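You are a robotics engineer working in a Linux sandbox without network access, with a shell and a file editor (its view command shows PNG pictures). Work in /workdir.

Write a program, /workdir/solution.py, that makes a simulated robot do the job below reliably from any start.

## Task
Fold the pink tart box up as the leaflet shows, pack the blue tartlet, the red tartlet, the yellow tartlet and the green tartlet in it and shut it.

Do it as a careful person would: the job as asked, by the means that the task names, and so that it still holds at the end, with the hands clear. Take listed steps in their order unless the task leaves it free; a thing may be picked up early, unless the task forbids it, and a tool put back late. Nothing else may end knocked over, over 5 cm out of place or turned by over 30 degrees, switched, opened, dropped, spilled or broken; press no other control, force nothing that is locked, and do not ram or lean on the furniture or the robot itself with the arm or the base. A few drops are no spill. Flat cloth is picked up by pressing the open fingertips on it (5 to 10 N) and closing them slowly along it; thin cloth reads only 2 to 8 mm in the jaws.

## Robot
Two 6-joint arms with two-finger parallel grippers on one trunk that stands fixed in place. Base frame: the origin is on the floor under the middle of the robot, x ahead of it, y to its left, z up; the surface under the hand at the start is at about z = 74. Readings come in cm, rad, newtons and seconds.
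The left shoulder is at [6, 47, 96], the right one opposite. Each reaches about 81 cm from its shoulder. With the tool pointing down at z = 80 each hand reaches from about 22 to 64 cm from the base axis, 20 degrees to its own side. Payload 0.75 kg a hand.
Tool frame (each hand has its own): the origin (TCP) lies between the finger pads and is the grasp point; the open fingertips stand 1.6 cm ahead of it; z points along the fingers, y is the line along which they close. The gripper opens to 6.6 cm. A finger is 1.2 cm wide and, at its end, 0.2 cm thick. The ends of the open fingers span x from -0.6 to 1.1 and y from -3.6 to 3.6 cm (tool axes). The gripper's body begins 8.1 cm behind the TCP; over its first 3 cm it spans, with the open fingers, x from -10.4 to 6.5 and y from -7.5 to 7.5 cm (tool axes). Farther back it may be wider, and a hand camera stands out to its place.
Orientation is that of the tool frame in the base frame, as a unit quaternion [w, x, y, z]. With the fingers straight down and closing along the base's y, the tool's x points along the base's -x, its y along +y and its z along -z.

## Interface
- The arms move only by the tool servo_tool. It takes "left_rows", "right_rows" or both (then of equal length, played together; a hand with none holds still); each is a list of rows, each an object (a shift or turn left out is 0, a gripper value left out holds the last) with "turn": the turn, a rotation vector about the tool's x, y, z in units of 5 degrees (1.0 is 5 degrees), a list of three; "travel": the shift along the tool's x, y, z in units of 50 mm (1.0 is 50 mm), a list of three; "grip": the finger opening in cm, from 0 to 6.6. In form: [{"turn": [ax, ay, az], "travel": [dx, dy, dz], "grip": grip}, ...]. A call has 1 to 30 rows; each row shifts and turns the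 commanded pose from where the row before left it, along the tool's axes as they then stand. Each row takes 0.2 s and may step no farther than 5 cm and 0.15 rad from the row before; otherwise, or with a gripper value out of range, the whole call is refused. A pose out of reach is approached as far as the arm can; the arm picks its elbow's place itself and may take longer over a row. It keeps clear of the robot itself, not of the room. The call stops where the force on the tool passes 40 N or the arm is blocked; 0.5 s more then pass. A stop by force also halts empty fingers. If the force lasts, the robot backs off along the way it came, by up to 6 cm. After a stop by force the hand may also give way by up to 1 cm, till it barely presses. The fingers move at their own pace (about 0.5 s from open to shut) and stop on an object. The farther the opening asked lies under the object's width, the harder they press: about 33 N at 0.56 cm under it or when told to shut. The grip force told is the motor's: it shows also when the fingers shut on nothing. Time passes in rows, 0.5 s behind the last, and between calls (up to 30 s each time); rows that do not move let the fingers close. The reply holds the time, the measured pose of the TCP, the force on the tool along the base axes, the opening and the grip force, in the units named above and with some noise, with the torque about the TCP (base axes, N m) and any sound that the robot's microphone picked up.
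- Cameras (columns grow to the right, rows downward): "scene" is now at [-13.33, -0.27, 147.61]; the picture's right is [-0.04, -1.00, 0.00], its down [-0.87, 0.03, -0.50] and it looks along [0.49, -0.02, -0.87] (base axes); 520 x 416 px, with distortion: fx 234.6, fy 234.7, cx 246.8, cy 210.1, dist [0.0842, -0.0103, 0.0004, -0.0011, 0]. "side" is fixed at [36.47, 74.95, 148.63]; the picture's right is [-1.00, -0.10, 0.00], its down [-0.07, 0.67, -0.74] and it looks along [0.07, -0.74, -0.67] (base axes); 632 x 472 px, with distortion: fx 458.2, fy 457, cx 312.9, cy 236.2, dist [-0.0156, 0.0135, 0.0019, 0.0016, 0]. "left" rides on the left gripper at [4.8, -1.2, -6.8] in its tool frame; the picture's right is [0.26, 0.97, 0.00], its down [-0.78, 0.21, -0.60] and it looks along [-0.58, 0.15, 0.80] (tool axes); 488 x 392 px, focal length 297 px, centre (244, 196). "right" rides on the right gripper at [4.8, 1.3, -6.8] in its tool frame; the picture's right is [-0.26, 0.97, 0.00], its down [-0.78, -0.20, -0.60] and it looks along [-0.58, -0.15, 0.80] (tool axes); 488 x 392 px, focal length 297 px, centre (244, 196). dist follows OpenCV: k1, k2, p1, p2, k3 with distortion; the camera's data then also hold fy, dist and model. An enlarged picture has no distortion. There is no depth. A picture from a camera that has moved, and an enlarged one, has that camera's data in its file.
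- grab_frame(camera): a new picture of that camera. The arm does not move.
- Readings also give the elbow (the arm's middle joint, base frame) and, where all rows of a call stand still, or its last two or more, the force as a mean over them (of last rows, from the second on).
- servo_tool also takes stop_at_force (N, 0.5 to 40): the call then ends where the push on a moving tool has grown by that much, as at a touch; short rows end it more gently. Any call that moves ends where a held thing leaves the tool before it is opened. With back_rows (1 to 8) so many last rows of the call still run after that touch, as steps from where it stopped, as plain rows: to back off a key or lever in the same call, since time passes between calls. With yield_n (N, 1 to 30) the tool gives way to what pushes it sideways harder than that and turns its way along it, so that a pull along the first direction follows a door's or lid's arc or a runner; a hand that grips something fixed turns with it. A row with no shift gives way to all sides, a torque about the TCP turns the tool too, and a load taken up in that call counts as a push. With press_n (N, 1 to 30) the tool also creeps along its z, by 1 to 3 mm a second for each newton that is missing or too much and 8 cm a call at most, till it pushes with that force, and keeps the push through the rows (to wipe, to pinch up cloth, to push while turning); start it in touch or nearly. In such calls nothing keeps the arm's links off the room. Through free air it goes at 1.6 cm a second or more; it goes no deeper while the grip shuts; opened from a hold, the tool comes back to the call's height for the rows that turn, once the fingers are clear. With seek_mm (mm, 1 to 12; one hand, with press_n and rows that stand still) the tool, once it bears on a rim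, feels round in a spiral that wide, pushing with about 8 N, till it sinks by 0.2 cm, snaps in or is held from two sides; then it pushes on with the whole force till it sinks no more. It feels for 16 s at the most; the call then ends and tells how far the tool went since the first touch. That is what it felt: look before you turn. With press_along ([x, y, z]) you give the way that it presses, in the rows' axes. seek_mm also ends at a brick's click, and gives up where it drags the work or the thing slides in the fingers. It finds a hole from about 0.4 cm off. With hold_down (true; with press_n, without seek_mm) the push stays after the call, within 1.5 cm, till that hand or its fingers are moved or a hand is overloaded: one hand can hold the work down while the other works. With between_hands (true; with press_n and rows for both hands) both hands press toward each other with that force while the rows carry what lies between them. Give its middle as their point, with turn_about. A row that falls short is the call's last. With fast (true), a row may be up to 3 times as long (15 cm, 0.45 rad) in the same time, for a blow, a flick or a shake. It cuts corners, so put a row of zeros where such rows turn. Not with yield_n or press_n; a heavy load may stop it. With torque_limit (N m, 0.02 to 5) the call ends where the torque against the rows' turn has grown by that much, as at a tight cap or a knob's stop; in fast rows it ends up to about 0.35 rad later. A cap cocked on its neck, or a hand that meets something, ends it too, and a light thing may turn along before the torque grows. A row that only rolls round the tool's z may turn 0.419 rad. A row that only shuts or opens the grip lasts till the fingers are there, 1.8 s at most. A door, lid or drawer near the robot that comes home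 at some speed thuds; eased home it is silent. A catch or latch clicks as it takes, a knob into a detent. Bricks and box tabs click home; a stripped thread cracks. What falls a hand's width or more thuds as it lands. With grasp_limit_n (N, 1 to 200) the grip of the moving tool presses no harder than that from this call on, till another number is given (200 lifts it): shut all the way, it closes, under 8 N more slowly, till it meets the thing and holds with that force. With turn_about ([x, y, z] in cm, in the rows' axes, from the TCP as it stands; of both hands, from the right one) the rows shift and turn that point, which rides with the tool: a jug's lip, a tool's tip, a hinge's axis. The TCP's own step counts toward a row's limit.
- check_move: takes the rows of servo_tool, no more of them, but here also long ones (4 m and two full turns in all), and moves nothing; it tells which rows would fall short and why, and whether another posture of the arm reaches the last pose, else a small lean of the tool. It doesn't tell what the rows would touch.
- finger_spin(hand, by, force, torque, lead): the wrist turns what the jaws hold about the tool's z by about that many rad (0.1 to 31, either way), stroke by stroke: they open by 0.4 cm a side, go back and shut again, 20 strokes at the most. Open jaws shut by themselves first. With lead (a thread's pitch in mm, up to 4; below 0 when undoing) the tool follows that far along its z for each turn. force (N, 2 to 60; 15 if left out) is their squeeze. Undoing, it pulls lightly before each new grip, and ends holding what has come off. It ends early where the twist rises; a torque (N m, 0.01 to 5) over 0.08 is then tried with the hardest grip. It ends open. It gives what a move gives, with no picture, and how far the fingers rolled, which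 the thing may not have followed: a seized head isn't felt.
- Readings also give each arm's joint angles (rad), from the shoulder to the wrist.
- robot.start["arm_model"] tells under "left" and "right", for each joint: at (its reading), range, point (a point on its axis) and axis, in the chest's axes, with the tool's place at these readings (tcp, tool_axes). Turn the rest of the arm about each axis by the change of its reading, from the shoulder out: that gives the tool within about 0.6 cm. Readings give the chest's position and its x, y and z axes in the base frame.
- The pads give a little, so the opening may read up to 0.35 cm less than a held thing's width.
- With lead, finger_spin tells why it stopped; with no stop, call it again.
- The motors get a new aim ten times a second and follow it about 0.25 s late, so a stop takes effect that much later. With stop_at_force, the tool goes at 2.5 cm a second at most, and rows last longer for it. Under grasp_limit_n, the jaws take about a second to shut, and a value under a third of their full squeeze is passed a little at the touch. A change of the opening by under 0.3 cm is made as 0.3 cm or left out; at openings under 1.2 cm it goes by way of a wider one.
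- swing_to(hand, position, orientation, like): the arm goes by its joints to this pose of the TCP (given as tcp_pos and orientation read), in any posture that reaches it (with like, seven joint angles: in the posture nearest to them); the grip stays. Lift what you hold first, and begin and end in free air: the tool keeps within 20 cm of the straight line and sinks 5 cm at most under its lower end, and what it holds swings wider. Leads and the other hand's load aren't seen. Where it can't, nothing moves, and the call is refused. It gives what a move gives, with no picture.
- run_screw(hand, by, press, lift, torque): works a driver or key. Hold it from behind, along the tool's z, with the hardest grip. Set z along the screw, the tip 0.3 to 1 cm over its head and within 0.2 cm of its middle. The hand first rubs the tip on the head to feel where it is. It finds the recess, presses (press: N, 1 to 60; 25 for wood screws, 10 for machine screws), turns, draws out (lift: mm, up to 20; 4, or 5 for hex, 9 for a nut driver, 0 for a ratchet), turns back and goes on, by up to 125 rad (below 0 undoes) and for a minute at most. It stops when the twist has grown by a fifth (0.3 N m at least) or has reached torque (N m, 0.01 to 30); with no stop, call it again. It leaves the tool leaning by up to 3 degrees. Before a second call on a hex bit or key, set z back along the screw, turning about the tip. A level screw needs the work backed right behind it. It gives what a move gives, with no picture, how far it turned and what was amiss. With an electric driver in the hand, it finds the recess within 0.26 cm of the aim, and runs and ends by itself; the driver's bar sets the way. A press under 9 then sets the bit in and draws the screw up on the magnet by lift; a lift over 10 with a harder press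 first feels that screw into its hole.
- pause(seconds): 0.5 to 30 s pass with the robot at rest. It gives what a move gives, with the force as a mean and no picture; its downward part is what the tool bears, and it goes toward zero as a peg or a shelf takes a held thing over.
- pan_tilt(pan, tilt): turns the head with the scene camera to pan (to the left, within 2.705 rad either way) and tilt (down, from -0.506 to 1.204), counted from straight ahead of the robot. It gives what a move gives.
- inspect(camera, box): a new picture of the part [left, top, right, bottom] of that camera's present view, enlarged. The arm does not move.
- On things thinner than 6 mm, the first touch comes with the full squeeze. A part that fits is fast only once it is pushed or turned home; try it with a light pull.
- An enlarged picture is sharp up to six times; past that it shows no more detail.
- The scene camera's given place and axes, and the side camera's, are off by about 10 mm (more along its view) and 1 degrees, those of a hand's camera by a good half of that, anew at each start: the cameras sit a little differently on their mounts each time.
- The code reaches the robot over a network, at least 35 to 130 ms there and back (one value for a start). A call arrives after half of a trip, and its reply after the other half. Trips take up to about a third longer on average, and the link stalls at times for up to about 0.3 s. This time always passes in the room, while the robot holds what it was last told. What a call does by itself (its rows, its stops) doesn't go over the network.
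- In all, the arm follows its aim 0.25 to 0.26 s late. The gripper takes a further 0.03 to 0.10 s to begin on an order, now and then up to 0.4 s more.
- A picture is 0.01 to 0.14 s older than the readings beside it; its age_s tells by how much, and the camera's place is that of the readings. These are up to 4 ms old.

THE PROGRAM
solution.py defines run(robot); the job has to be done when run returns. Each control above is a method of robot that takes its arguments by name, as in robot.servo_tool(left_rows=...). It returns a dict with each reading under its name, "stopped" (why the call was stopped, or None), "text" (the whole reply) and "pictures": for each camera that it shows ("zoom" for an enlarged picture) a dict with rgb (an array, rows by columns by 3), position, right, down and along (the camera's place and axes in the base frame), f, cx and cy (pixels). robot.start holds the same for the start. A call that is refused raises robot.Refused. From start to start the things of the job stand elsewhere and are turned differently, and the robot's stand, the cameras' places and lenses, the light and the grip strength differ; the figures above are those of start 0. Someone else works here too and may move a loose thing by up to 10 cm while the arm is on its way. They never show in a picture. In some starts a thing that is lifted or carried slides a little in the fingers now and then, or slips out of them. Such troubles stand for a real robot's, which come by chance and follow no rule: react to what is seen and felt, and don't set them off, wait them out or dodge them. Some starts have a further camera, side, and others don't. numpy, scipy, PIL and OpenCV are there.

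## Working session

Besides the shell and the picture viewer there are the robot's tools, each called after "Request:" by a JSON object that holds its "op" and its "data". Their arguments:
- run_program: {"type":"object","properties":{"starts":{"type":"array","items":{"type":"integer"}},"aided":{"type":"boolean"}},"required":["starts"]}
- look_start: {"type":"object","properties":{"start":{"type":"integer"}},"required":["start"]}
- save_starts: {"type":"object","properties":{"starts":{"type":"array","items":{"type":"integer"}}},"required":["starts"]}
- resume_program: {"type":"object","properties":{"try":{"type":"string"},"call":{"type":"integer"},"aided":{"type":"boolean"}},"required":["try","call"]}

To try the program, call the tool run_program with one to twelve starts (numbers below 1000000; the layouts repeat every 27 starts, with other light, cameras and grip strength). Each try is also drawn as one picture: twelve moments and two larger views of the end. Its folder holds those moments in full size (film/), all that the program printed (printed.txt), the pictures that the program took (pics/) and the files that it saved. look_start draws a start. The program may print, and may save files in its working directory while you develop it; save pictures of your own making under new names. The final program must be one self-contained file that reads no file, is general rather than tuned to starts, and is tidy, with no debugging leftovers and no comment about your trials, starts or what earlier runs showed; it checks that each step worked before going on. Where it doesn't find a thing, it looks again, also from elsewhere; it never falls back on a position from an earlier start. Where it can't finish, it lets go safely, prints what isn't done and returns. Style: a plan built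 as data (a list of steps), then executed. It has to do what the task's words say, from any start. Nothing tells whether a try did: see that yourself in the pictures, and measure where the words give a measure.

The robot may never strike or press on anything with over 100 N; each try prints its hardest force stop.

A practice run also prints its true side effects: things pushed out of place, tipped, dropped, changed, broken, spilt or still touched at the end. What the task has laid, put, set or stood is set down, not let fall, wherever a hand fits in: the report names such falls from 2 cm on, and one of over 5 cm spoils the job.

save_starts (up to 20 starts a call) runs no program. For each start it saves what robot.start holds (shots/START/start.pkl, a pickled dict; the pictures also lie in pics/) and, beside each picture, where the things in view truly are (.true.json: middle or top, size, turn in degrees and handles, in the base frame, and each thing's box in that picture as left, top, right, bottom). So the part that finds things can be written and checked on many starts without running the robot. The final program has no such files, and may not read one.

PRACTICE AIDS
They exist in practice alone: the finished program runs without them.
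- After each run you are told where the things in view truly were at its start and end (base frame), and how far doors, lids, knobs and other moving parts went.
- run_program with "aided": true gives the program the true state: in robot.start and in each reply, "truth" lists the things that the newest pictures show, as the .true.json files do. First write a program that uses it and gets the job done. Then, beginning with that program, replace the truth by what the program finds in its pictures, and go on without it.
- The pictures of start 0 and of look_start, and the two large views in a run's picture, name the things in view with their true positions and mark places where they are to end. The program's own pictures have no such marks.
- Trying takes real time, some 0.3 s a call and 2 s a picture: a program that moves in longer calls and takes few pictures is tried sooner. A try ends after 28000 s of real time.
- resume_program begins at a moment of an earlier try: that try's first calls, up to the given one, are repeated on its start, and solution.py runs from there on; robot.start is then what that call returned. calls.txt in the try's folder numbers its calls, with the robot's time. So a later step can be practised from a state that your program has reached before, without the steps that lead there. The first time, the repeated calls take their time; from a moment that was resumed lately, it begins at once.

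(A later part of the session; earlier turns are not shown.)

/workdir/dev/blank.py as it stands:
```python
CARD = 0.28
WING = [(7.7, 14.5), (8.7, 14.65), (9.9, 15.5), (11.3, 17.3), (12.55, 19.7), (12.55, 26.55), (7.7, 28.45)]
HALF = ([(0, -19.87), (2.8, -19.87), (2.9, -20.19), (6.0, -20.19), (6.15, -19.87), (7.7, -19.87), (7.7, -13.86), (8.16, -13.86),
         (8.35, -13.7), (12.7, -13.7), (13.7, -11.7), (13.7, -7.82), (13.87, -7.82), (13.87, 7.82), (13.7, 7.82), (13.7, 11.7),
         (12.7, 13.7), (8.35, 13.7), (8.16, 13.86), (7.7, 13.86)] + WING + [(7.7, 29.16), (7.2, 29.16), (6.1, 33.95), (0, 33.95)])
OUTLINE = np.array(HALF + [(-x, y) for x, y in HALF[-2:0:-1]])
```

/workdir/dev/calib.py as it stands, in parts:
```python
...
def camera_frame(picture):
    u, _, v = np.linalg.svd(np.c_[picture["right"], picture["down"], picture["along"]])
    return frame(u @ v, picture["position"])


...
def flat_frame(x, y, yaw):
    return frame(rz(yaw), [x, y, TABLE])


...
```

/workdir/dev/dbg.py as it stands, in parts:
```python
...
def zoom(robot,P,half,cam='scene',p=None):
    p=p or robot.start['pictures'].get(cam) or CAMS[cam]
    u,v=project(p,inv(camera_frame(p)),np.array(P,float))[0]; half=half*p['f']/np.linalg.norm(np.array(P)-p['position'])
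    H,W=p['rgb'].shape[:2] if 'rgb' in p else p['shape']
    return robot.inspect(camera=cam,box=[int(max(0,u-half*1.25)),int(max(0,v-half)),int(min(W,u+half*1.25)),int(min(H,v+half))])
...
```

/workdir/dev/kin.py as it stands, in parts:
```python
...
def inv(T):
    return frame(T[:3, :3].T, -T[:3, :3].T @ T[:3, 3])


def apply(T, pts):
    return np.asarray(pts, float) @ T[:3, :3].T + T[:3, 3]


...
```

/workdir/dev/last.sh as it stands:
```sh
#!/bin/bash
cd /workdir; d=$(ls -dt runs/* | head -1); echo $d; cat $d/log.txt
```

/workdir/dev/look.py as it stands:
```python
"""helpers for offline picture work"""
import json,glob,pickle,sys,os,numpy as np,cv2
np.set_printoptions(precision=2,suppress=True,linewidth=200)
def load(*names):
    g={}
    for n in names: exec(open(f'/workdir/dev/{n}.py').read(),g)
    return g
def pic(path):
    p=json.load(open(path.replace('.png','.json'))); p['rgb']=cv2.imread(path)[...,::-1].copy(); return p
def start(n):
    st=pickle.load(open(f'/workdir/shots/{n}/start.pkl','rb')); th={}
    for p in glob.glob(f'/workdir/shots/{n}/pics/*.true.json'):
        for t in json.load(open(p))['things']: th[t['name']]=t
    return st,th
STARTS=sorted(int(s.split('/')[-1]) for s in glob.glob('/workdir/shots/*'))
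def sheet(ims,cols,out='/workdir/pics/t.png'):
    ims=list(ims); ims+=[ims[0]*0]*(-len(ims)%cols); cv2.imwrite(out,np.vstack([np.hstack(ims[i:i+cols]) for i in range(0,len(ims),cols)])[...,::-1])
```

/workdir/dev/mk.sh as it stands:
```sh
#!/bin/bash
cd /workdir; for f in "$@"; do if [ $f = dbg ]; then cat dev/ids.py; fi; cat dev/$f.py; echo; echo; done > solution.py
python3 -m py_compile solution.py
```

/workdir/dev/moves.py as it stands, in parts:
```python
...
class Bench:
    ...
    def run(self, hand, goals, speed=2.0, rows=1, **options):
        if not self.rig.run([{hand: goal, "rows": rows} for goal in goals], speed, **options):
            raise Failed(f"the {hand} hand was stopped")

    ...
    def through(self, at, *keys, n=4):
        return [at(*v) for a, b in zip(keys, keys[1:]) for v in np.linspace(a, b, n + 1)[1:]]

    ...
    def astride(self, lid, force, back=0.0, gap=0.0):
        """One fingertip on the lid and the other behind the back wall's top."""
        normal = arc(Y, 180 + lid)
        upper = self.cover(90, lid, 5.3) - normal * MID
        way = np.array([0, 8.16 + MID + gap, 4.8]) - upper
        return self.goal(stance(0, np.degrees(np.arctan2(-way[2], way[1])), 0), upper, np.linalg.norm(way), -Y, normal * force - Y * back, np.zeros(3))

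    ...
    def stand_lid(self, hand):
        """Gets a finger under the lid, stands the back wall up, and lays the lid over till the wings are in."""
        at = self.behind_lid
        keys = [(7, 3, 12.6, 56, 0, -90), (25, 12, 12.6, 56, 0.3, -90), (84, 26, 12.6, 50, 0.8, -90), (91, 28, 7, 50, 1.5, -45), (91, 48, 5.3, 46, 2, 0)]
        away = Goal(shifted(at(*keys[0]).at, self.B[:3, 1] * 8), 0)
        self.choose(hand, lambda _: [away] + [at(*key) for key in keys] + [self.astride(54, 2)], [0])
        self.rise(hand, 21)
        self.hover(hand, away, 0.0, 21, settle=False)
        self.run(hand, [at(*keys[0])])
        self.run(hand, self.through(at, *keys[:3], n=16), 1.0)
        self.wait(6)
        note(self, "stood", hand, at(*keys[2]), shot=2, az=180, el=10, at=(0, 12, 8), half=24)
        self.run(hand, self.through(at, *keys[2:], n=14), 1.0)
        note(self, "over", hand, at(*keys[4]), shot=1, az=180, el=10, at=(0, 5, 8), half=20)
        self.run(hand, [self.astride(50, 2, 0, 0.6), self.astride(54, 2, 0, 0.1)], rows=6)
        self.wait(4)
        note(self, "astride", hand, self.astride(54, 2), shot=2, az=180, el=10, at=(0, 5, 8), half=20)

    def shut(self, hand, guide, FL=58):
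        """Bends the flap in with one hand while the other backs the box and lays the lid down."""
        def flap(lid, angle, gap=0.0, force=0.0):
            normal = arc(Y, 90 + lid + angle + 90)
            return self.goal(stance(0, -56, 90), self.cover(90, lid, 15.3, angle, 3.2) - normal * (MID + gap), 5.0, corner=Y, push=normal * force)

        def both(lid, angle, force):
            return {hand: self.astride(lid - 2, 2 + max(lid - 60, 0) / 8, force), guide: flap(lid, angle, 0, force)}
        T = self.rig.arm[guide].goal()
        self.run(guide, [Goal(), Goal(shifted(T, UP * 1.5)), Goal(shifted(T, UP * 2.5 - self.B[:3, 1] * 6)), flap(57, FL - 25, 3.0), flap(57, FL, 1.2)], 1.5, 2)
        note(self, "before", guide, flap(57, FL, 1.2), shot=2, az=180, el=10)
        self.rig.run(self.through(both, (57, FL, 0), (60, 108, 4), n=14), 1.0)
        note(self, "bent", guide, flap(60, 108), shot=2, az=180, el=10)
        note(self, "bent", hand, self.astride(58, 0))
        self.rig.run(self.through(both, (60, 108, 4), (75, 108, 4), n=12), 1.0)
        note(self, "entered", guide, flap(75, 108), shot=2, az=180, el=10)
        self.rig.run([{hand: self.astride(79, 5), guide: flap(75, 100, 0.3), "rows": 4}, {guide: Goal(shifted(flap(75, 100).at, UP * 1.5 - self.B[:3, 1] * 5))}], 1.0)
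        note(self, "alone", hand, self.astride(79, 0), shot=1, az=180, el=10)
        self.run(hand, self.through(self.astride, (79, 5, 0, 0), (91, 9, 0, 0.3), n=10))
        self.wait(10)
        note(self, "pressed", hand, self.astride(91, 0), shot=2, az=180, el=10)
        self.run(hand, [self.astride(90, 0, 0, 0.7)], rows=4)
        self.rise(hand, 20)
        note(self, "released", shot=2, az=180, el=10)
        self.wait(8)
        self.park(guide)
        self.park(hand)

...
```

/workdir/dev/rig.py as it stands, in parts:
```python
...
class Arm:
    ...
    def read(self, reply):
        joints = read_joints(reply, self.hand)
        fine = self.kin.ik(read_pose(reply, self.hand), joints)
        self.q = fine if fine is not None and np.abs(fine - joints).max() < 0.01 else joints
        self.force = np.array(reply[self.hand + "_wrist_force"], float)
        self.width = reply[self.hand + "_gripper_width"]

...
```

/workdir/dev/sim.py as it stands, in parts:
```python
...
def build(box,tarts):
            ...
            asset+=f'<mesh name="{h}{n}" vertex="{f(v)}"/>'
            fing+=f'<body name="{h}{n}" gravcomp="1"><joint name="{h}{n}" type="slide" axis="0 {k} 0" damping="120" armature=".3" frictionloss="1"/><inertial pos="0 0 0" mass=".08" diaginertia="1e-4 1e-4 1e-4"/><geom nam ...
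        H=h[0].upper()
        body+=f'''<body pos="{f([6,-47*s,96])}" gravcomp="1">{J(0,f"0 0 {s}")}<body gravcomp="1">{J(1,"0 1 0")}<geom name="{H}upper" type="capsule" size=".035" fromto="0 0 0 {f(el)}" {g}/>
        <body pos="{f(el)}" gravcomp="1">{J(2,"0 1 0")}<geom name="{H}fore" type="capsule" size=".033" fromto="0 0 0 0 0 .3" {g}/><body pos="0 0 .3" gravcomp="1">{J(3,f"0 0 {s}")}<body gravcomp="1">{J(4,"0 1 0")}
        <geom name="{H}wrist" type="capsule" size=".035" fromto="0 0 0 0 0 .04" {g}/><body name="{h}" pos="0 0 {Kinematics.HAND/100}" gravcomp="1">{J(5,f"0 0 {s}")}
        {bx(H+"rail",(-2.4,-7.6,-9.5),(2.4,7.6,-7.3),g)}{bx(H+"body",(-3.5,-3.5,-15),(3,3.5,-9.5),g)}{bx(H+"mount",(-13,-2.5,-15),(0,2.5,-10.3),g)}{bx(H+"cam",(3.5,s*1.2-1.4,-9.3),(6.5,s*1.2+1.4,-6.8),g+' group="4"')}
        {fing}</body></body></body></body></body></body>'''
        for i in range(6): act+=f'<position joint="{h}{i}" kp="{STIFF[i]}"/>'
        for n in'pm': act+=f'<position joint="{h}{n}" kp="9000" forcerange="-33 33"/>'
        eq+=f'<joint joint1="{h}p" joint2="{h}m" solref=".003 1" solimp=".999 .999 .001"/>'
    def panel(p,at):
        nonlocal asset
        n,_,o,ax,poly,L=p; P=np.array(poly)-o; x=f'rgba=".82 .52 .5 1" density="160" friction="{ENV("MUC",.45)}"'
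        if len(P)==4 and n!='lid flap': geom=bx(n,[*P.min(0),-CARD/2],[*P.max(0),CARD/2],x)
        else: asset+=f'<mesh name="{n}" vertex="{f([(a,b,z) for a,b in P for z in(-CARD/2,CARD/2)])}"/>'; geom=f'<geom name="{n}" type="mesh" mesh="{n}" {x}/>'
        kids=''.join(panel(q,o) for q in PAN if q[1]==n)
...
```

View /workdir/pics/t.png

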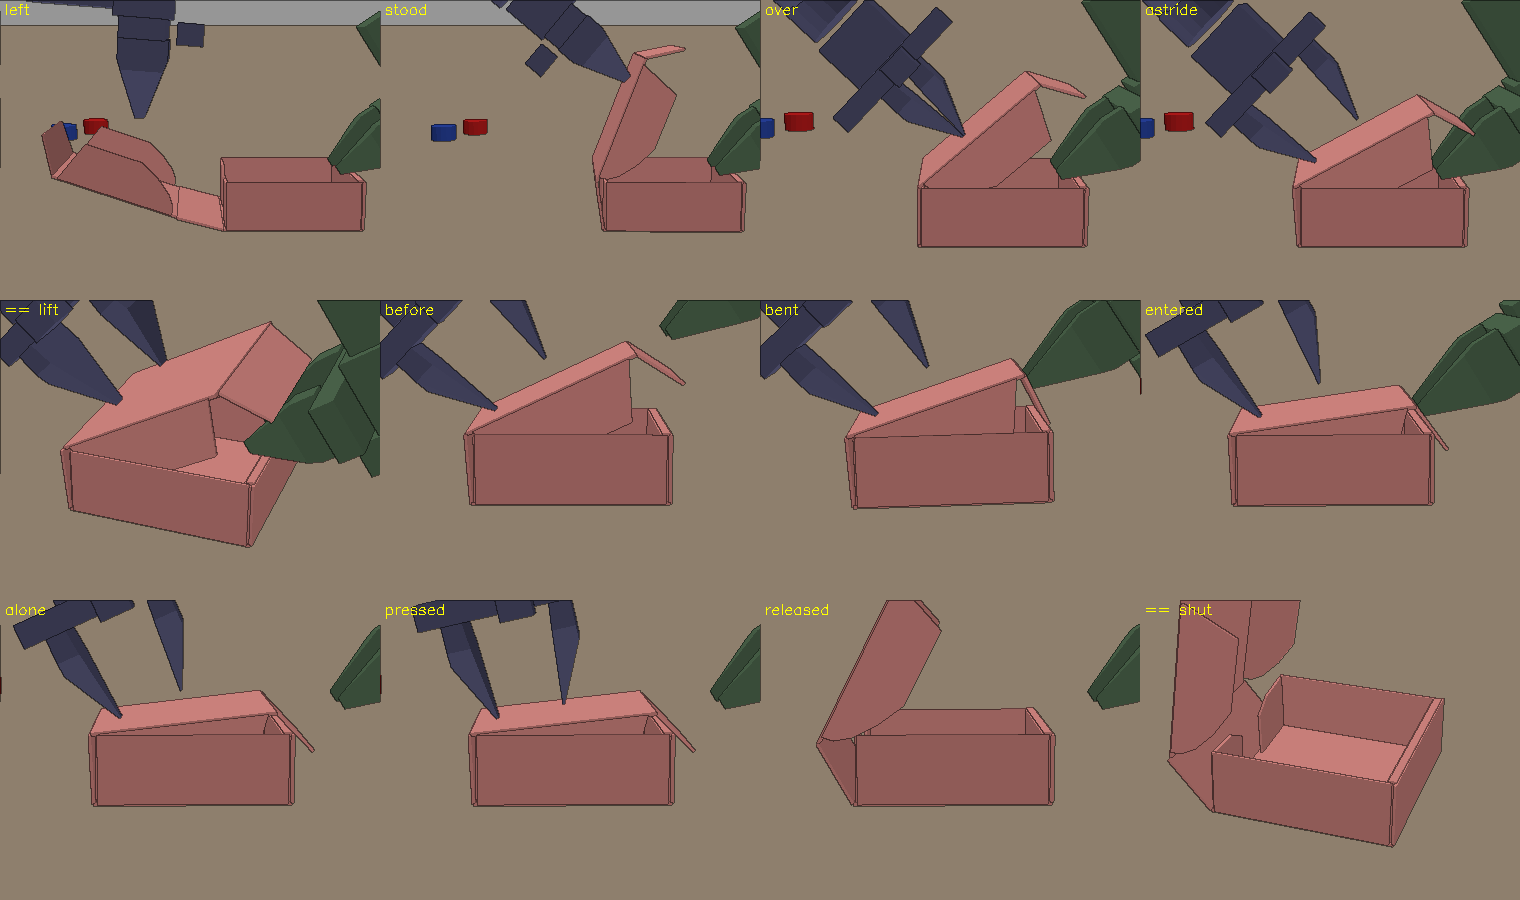

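```bash
cd /workdir && python3 - <<'E'
s=open('dev/moves.py').read()
s=s.replace("(91, 28, 7, 50, 1.5, -45), (91, 48, 5.3, 46, 2, 0)]","(90, 27, 9, 48, 1.0, -45), (91, 28, 6, 46, 1.5, 0)]")
s=s.replace("self.run(hand, [self.astride(50, 2, 0, 0.6), self.astride(54, 2, 0, 0.1)], rows=6)","self.run(hand, [self.astride(28, 1.8, 0, 1.8)], rows=6)\n        self.run(hand, self.through(self.astride, (28, 1.8, 0, 1.8), (54, 2.2, 0, 0.1), n=12))")
open('dev/moves.py','w').write(s)
E
dev/mk.sh kin blank rig calib tart moves dbg e9 && NOTART=1 MUTE=insist,planted,pinched,pried LOAD=.1 BOX="(39.5,-4,0)" K=0.011 FROM=lift python3 dev/sim.py 25 | cut -c1-230 | tail -n +6
```

```text
#223 choose 0 [ 2.1  2.8  7.7  2.   8.6  0.7 25.1]  |  | 
#231 stood at -0.1,4.6,17.62 e -0.1,-0.0,-0.1 g-0.00/0 P1 F-0,1,0 | bw=82 lid=29 box=39.9,-2.7,-0 | Rfp-wt:6 Rfm-wt:7 Lfp-lid:1
#232 over at -0.3,4.9,11.43 e -0.3,-0.4,0.3 g0.01/0 P2 F-0,0,2 | bw=87 lid=36 | Lfm-lid:2 Rfp-wt:7 Rfm-wt:6
#235 astride at -0.3,3.7,9.27 e -0.3,-0.2,0.2 g6.18/1 P2 F-1,2,3 | bw=91 llw=95 ls=92 lid=52 rs=92 box=40.0,-2.7,-0 | Lfm-lid:10 Rfp-wt:7 Rfm-wt:6 llw-ls:15 bw-lbe:4 rlw-rs:15 bw-rbe:3 Lfp-bw:1
#235 == lift  |  | 
#236 before at -0.0,-8.1,14.07 e -0.0,0.0,0.0 g5.00/0 P0 F-0,-0,0 | llw=94 lf=61 wt=90 | Lfp-bw:1 Lfm-lid:2 Rfp-wt:5 Rfm-wt:5 bw-lbe:1 bw-rbe:1
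#237 bent at 0.1,-5.9,10.44 e 0.1,-0.0,0.0 g5.00/0 P4 F0,-4,1 | llw=95 lid=56 lf=110 box=40.0,-2.8,-0 | Lfp-bw:3 Lfm-lid:3 Rfm-lf:1 bw-lbe:1 bw-rbe:1 Rfp-lf:3
#237 bent at -0.2,3.5,8.91 e -0.2,-0.2,0.1 g6.06/1 P5 F-1,5,3 |  | 
#238 entered at 0.1,-6.5,6.74 e 0.1,0.0,0.1 g5.00/0 P4 F0,-3,0 | lid=71 lf=112 | Lfp-bw:5 Lfm-lid:4 Rfp-lf:3 Rfm-lf:3 llw-ls:1 bw-lbe:1 rlw-rs:1 bw-rbe:1
#239 alone at -0.2,2.7,7.25 e -0.2,-0.2,0.3 g5.78/1 P5 F-1,1,6 | bw=90 fw=89 llw=94 lid=76 lf=97 | Lfp-bw:3 Lfm-lid:12 Rfp-lf:2 Rfm-lf:3 llw-ls:1 bw-lbe:1 rlw-rs:1 iw-rfe:1 bw-rbe:1 Rfm-wt:5 iw-lf:2
#241 pressed at -0.2,2.9,5.68 e -0.2,0.0,-0.2 g5.86/1 P9 F-0,-0,8 | bw=89 fw=90 lbe=89 lid=94 lf=83 | Lfm-lid:8 llw-ls:2 iw-lfe:1 iw-rfe:1 iw-lf:2 rlw-rs:1 lbe-lid:4 lid-rbe:5 box-lf:2
#243 released  | bw=88 lbe=90 lid=90 lf=88 | Lfm-lid:10 box-lf:2 llw-ls:1 lbe-lid:3 rlw-rs:1 lid-rbe:3 iw-lf:2 rbe-rlw:1
#248 == shut  | rbe=90 | iw-lf:1
== sim 25 time 613 calls 39 pics 0 real 25
```

Request:
{"op": "resume_program", "data": {"try": "042_start25", "call": 304, "aided": true}}

```text
start 25: the program ran to its end; ended at 944 s after 228 calls; force stops 0; side effects: none; picture: runs/048_start25/film.png
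truly, at the start (base frame, cm): pink tart box middle [37.1, -6.0, 74.1], turned 5.0 degrees; blue tartlet middle [40.7, 36.2, 75.4], turned -72.0 degrees; pink tart box inside top [37.1, -5.8, 74.3], turned 5.0 degrees; red tartlet middle [49.4, 30.6, 75.4], turned 43.0 degrees; yellow tartlet middle [31.8, -40.3, 75.4], turned 9.0 degrees; green tartlet middle [42.1, -41.3, 75.4], turned -137.0 degrees; pink tart box back wall middle [36.1, 5.0, 74.1], turned to -0.0 degrees (shut 90.0, open 0.0); pink tart box lid middle [35.2, 15.5, 74.1], turned to 0.0 degrees (shut 90.0, open 0.0); pink tart box left back ear middle [25.2, 3.8, 74.1], turned to 0.0 degrees (shut 90.0, open 0.0); pink tart box right back ear middle [47.1, 5.7, 74.1], turned to 0.0 degrees (shut 90.0, open 0.0); pink tart box left lid wing middle [25.3, 15.0, 74.1], turned to 0.0 degrees (shut 90.0, open 0.0); pink tart box right lid wing middle [45.1, 16.7, 74.1], turned to 0.0 degrees (shut 90.0, open 0.0); pink tart box left side middle [26.1, -6.9, 74.1], turned to -0.0 degrees (shut 90.0, open 0.0); pink tart box left front ear middle [27.1, -17.6, 74.1], turned to -0.0 degrees (shut 90.0, open 0.0); pink tart box front wall middle [38.0, -17.0, 74.1], turned to -0.0 degrees (shut 90.0, open 0.0); pink tart box wall top middle [38.3, -20.1, 74.1], turned to -0.0 degrees (shut 90.0, open 0.0)
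truly, at the end (base frame, cm): pink tart box middle [38.3, -4.1, 74.1], turned 2.0 degrees; blue tartlet middle [41.3, -5.7, 75.7], turned -151.0 degrees; red tartlet middle [35.3, -6.4, 75.7], turned 44.0 degrees; yellow tartlet middle [41.3, 0.5, 75.7], turned -1.0 degrees; green tartlet middle [35.0, 0.1, 75.7], turned -6.0 degrees; pink tart box wall top middle [38.6, -11.9, 79.9], turned to 88.4 degrees (shut 90.0, open 0.0); pink tart box front wall middle [38.6, -12.2, 77.0], turned to 89.5 degrees (shut 90.0, open 0.0); pink tart box inner wall middle [38.6, -11.5, 77.1], turned to 90.9 degrees (shut 90.0, open 0.0); pink tart box lid flap middle [38.6, -11.1, 77.2], turned to 86.8 degrees (shut 90.0, open 0.0); pink tart box left side middle [30.1, -4.4, 77.0], turned to 90.0 degrees (shut 90.0, open 0.0); pink tart box left lid wing middle [30.5, -4.0, 77.5], turned to 88.6 degrees (shut 90.0, open 0.0); pink tart box lid middle [38.3, -3.3, 79.7], turned to 93.0 degrees (shut 90.0, open 0.0); pink tart box left back ear middle [32.8, 3.5, 77.0], turned to 89.8 degrees (shut 90.0, open 0.0); pink tart box back wall middle [37.9, 4.2, 77.0], turned to 87.9 degrees (shut 90.0, open 0.0); pink tart box right back ear middle [43.2, 4.0, 77.0], turned to 89.5 degrees (shut 90.0, open 0.0); pink tart box right lid wing middle [45.8, -3.3, 77.5], turned to 95.0 degrees (shut 90.0, open 0.0)
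truly, parts that move: pink tart box back wall turns from 90 (shut) to 0 (open) degrees: -0 at the start, -0.1 to 90.4 on the way, 87.9 at the end; pink tart box lid turns from 90 (shut) to 0 (open) degrees: 0 at the start, 0 to 93 on the way, 93 at the end; pink tart box left back ear turns from 90 (shut) to 0 (open) degrees: 0 at the start, 0 to 90 on the way, 89.8 at the end; pink tart box right back ear turns from 90 (shut) to 0 (open) degrees: 0 at the start, 0 to 90.2 on the way, 89.5 at the end; pink tart box left lid wing turns from 90 (shut) to 0 (open) degrees: 0 at the start, 0 to 93.4 on the way, 88.6 at the end; pink tart box right lid wing turns from 90 (shut) to 0 (open) degrees: 0 at the start, 0 to 96.2 on the way, 95 at the end; pink tart box left side turns from 90 (shut) to 0 (open) degrees: -0 at the start, -0 to 90.1 on the way, 90 at the end; pink tart box left front ear turns from 90 (shut) to 0 (open) degrees: -0 at the start, -0 to -0 on the way, -0 at the end
```

```bash
cd /workdir && dev/last.sh | grep -v -E "insist|plan |seen|held|taken|put " | cut -c1-170
```

```text
runs/048_start25
#306 choose (10, 0, 0) [ 3.3  2.3 13.7 14.3  1.7  1.9 28.2]  |  
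#312 planted at 2.8,29.0,0.10 e -0.2,0.1,-0.2 g5.47/0 P11 F1,-1,24 |  
#313 pinched at 2.7,29.1,0.08 e -0.3,0.2,-0.2 g4.83/7 P11 F-8,4,17 | lf=3 
#315 pried at 2.7,29.1,0.15 e -0.3,0.2,-0.1 g4.74/6 P11 F-16,8,23 | lf=36 box=38.5,-2.8,2 
#319 up at 3.1,29.7,3.78 e 0.1,-0.1,0.3 g5.41/1 P2 F-5,6,-1 | lf=82 box=38.3,-3.0,1 
#326 set at 3.0,28.5,3.48 e -0.0,-0.0,-0.1 g5.41/1 P1 F-2,2,3 |  
#328 free  | lf=57 
#329 == flap  |  
snapshot 329
{'blue': array([ 2.95, -1.6 ]), 'red': array([-3.07, -2.  ]), 'yellow': array([3.16, 4.49]), 'green': array([-3.05,  4.31])}
#473 == pack  |  
snapshot 473
#485 steady at 0.1,-6.4,5.79 e 0.1,0.1,0.1 g4.90/1 P13 F-7,-3,22 | iw=95 wt=86 
#487 choose (-1, -90) [ 2.   0.8 13.6 13.6  3.2  3.9  9.5]  |  
#497 lifted at -7.4,11.5,13.22 e 0.1,-0.1,-0.0 g0.26/9 P0 F-5,9,3 | bw=48 llw=93 lid=23 wt=89 box=38.1,-3.6,2 
#499 left at -7.4,17.9,13.17 e 0.1,-2.3,5.2 g2.94/0 P0 F0,0,-5 | iw=91 llw=89 lid=10 box=38.1,-3.5,2 
#499 choose 0 [ 2.   2.9  6.9  1.3  8.6  0.7 23.2]  |  
#507 stood at -0.3,4.7,17.51 e -0.3,0.1,-0.2 g0.00/26 P1 F-3,4,1 | bw=83 lid=27 box=38.2,-3.5,2 
#508 over at -0.6,4.9,11.39 e -0.6,-0.3,0.2 g0.00/26 P2 F0,1,4 | bw=90 lbe=90 lid=30 box=38.2,-3.6,2 
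#512 astride at -0.5,3.9,8.75 e -0.5,-0.0,-0.3 g6.14/0 P2 F-2,5,3 | lid=55 lf=56 wt=90 
#513 == lift  |  
snapshot 513
#515 before at -0.0,-8.2,14.20 e -0.0,-0.1,0.2 g4.90/0 P0 F2,1,2 | lid=56 wt=89 
#517 bent at -0.9,-5.1,10.33 e -0.9,0.8,-0.1 g4.90/0 P4 F-6,-7,2 | lid=58 lf=130 wt=88 box=37.8,-4.1,3 
#517 bent at -1.1,3.1,8.63 e -1.1,-0.6,-0.1 g6.14/0 P5 F-3,9,3 |  
#519 entered at -1.1,-5.6,6.97 e -1.1,1.0,0.4 g4.90/0 P4 F-6,-5,3 | lid=71 lf=134 box=37.8,-4.4,4 
#520 alone at -0.6,2.9,6.38 e -0.6,-0.1,-0.6 g5.86/1 P5 F-6,5,3 | bw=87 lid=87 lf=92 box=38.2,-4.0,3 
#523 pressed at -0.3,3.1,5.61 e -0.3,0.2,-0.3 g5.86/1 P9 F-3,4,13 | bw=90 lid=92 lf=88 box=38.3,-4.0,3 
#526 released  | bw=88 lid=93 lf=87 rlw=95 box=38.3,-4.1,2 
#532 == shut  |  
snapshot 532
```

View /workdir/runs/048_start25/film.png

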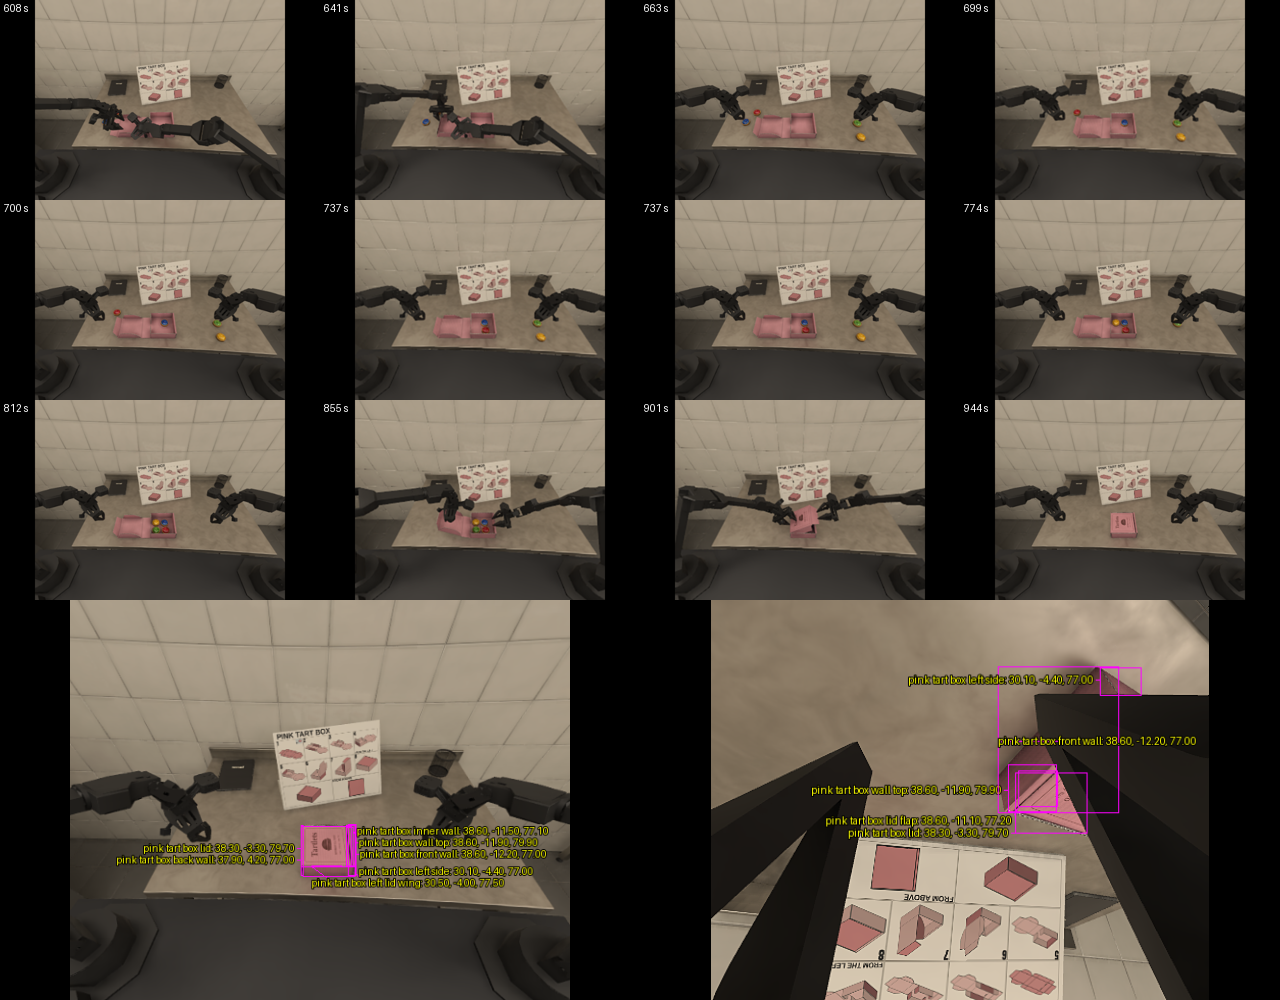

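```bash
cd /workdir
sed -i 's/(60, 108, 4)/(60, 108, 2.5)/g; s/(75, 108, 4)/(75, 108, 2.5)/' dev/moves.py; mkdir -p keep && cp -r dev keep/dev048; python3 - <<'E'
import sys; sys.path.insert(0,'/workdir/dev')
from look import *
fs=[f for f in sorted(glob.glob('/workdir/runs/048_start25/pics/*zoom.png')) if json.load(open(f.replace('.png','.json')))['position'][0]<0]
print([f[-12:-9] for f in fs]); p=pic(fs[0]); print({k:v for k,v in p.items() if k!='rgb'},p['rgb'].shape)
ims=[]
for f in (fs[0],fs[-1]):
    p=pic(f); g=cv2.GaussianBlur(p['rgb'].astype('f4'),(0,0),.7); k=((g[...,0]+g[...,2])/2-g[...,1])/(g.mean(-1)+15)
    ims+=[p['rgb'],np.repeat(np.clip((k+.1)*600,0,255).astype('u1')[...,None],3,2)]
sheet([cv2.resize(i,None,fx=1.4,fy=1.4) for i in ims],2)
E
```

```text
['359', '389', '422', '457', '492', '535', '543']
{'position': [-11.59, 0.31, 149.74], 'right': [0.0353, -0.9994, -0.0001], 'down': [-0.7136, -0.0252, -0.7001], 'along': [0.6996, 0.0248, -0.7141], 'f': 773.5, 'cx': 284.9, 'cy': 81.7, 'age_s': 0.04} (417, 520, 3)
```

View /workdir/pics/t.png

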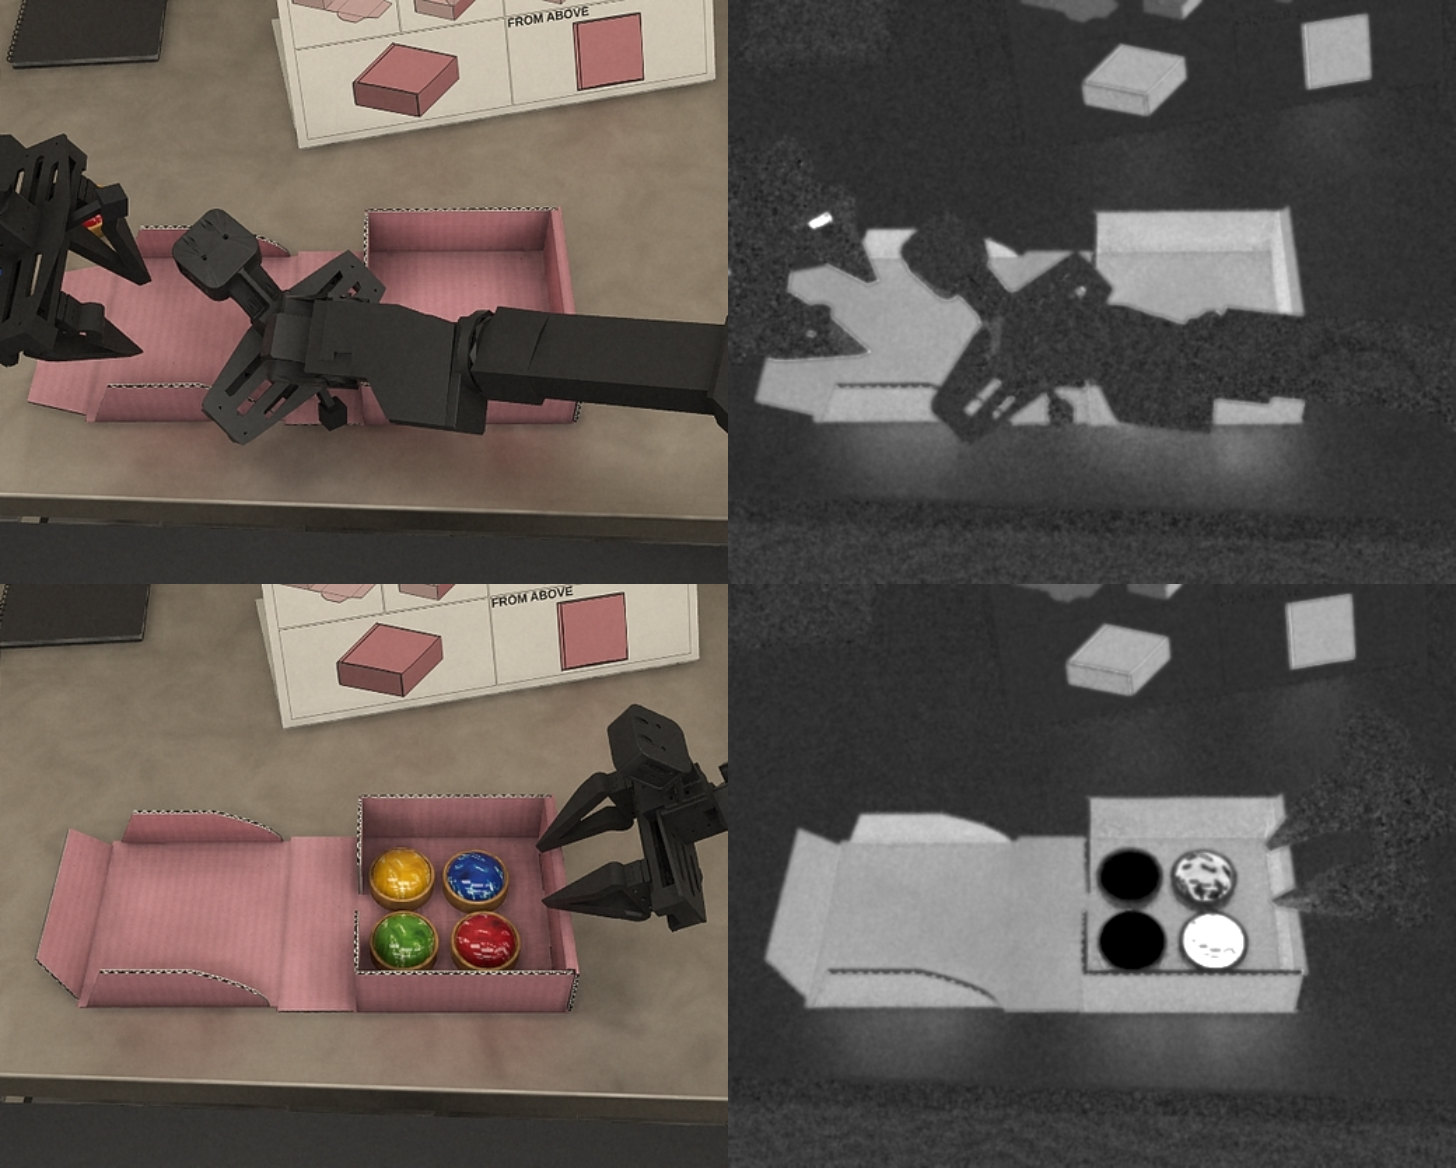

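```bash
cd /workdir && python3 - <<'E'
import sys; sys.path.insert(0,'/workdir/dev')
from look import *
g=load('kin','blank','rig','calib','tart'); globals().update(g)
ims=[]
for n in (20,7,16,10,26,17):
    st,th=start(n); p=st['pictures']['scene']; K=np.array([[p['f'],0,p['cx']],[0,p.get('fy',p['f']),p['cy']],[0,0,1]])
    x,y=np.mgrid[85:5:-.22,70:-70:-.26]; P=apply(inv(camera_frame(p)),np.stack([x,y,x*0+74],-1)).reshape(-1,3)
    uv=cv2.projectPoints(P,np.zeros(3),np.zeros(3),K,np.array(p['dist'],float))[0].reshape(*x.shape,2).astype('f4')
    im=cv2.remap(p['rgb'],uv,None,cv2.INTER_CUBIC); px=lambda P:np.c_[(70-P[:,1])/.26,(85-P[:,0])/.22].astype('i4')
    b=th['pink tart box']; O=np.c_[OUTLINE,OUTLINE[:,0]*0]; m=abs(b['yaw'])>90
    cv2.polylines(im,[px(apply(flat_frame(*b['centre'][:2],np.radians(b['yaw'])),O))],True,(0,255,0),1)
    cv2.polylines(im,[px(apply(flat_frame(39,4 if m else -4,np.pi*m),O))],True,(255,255,0),1)
    ims.append(cv2.putText(im,str(n),(5,20),0,.7,(255,255,0),2))
sheet(ims,3)
E
```

```text
(no output)
```

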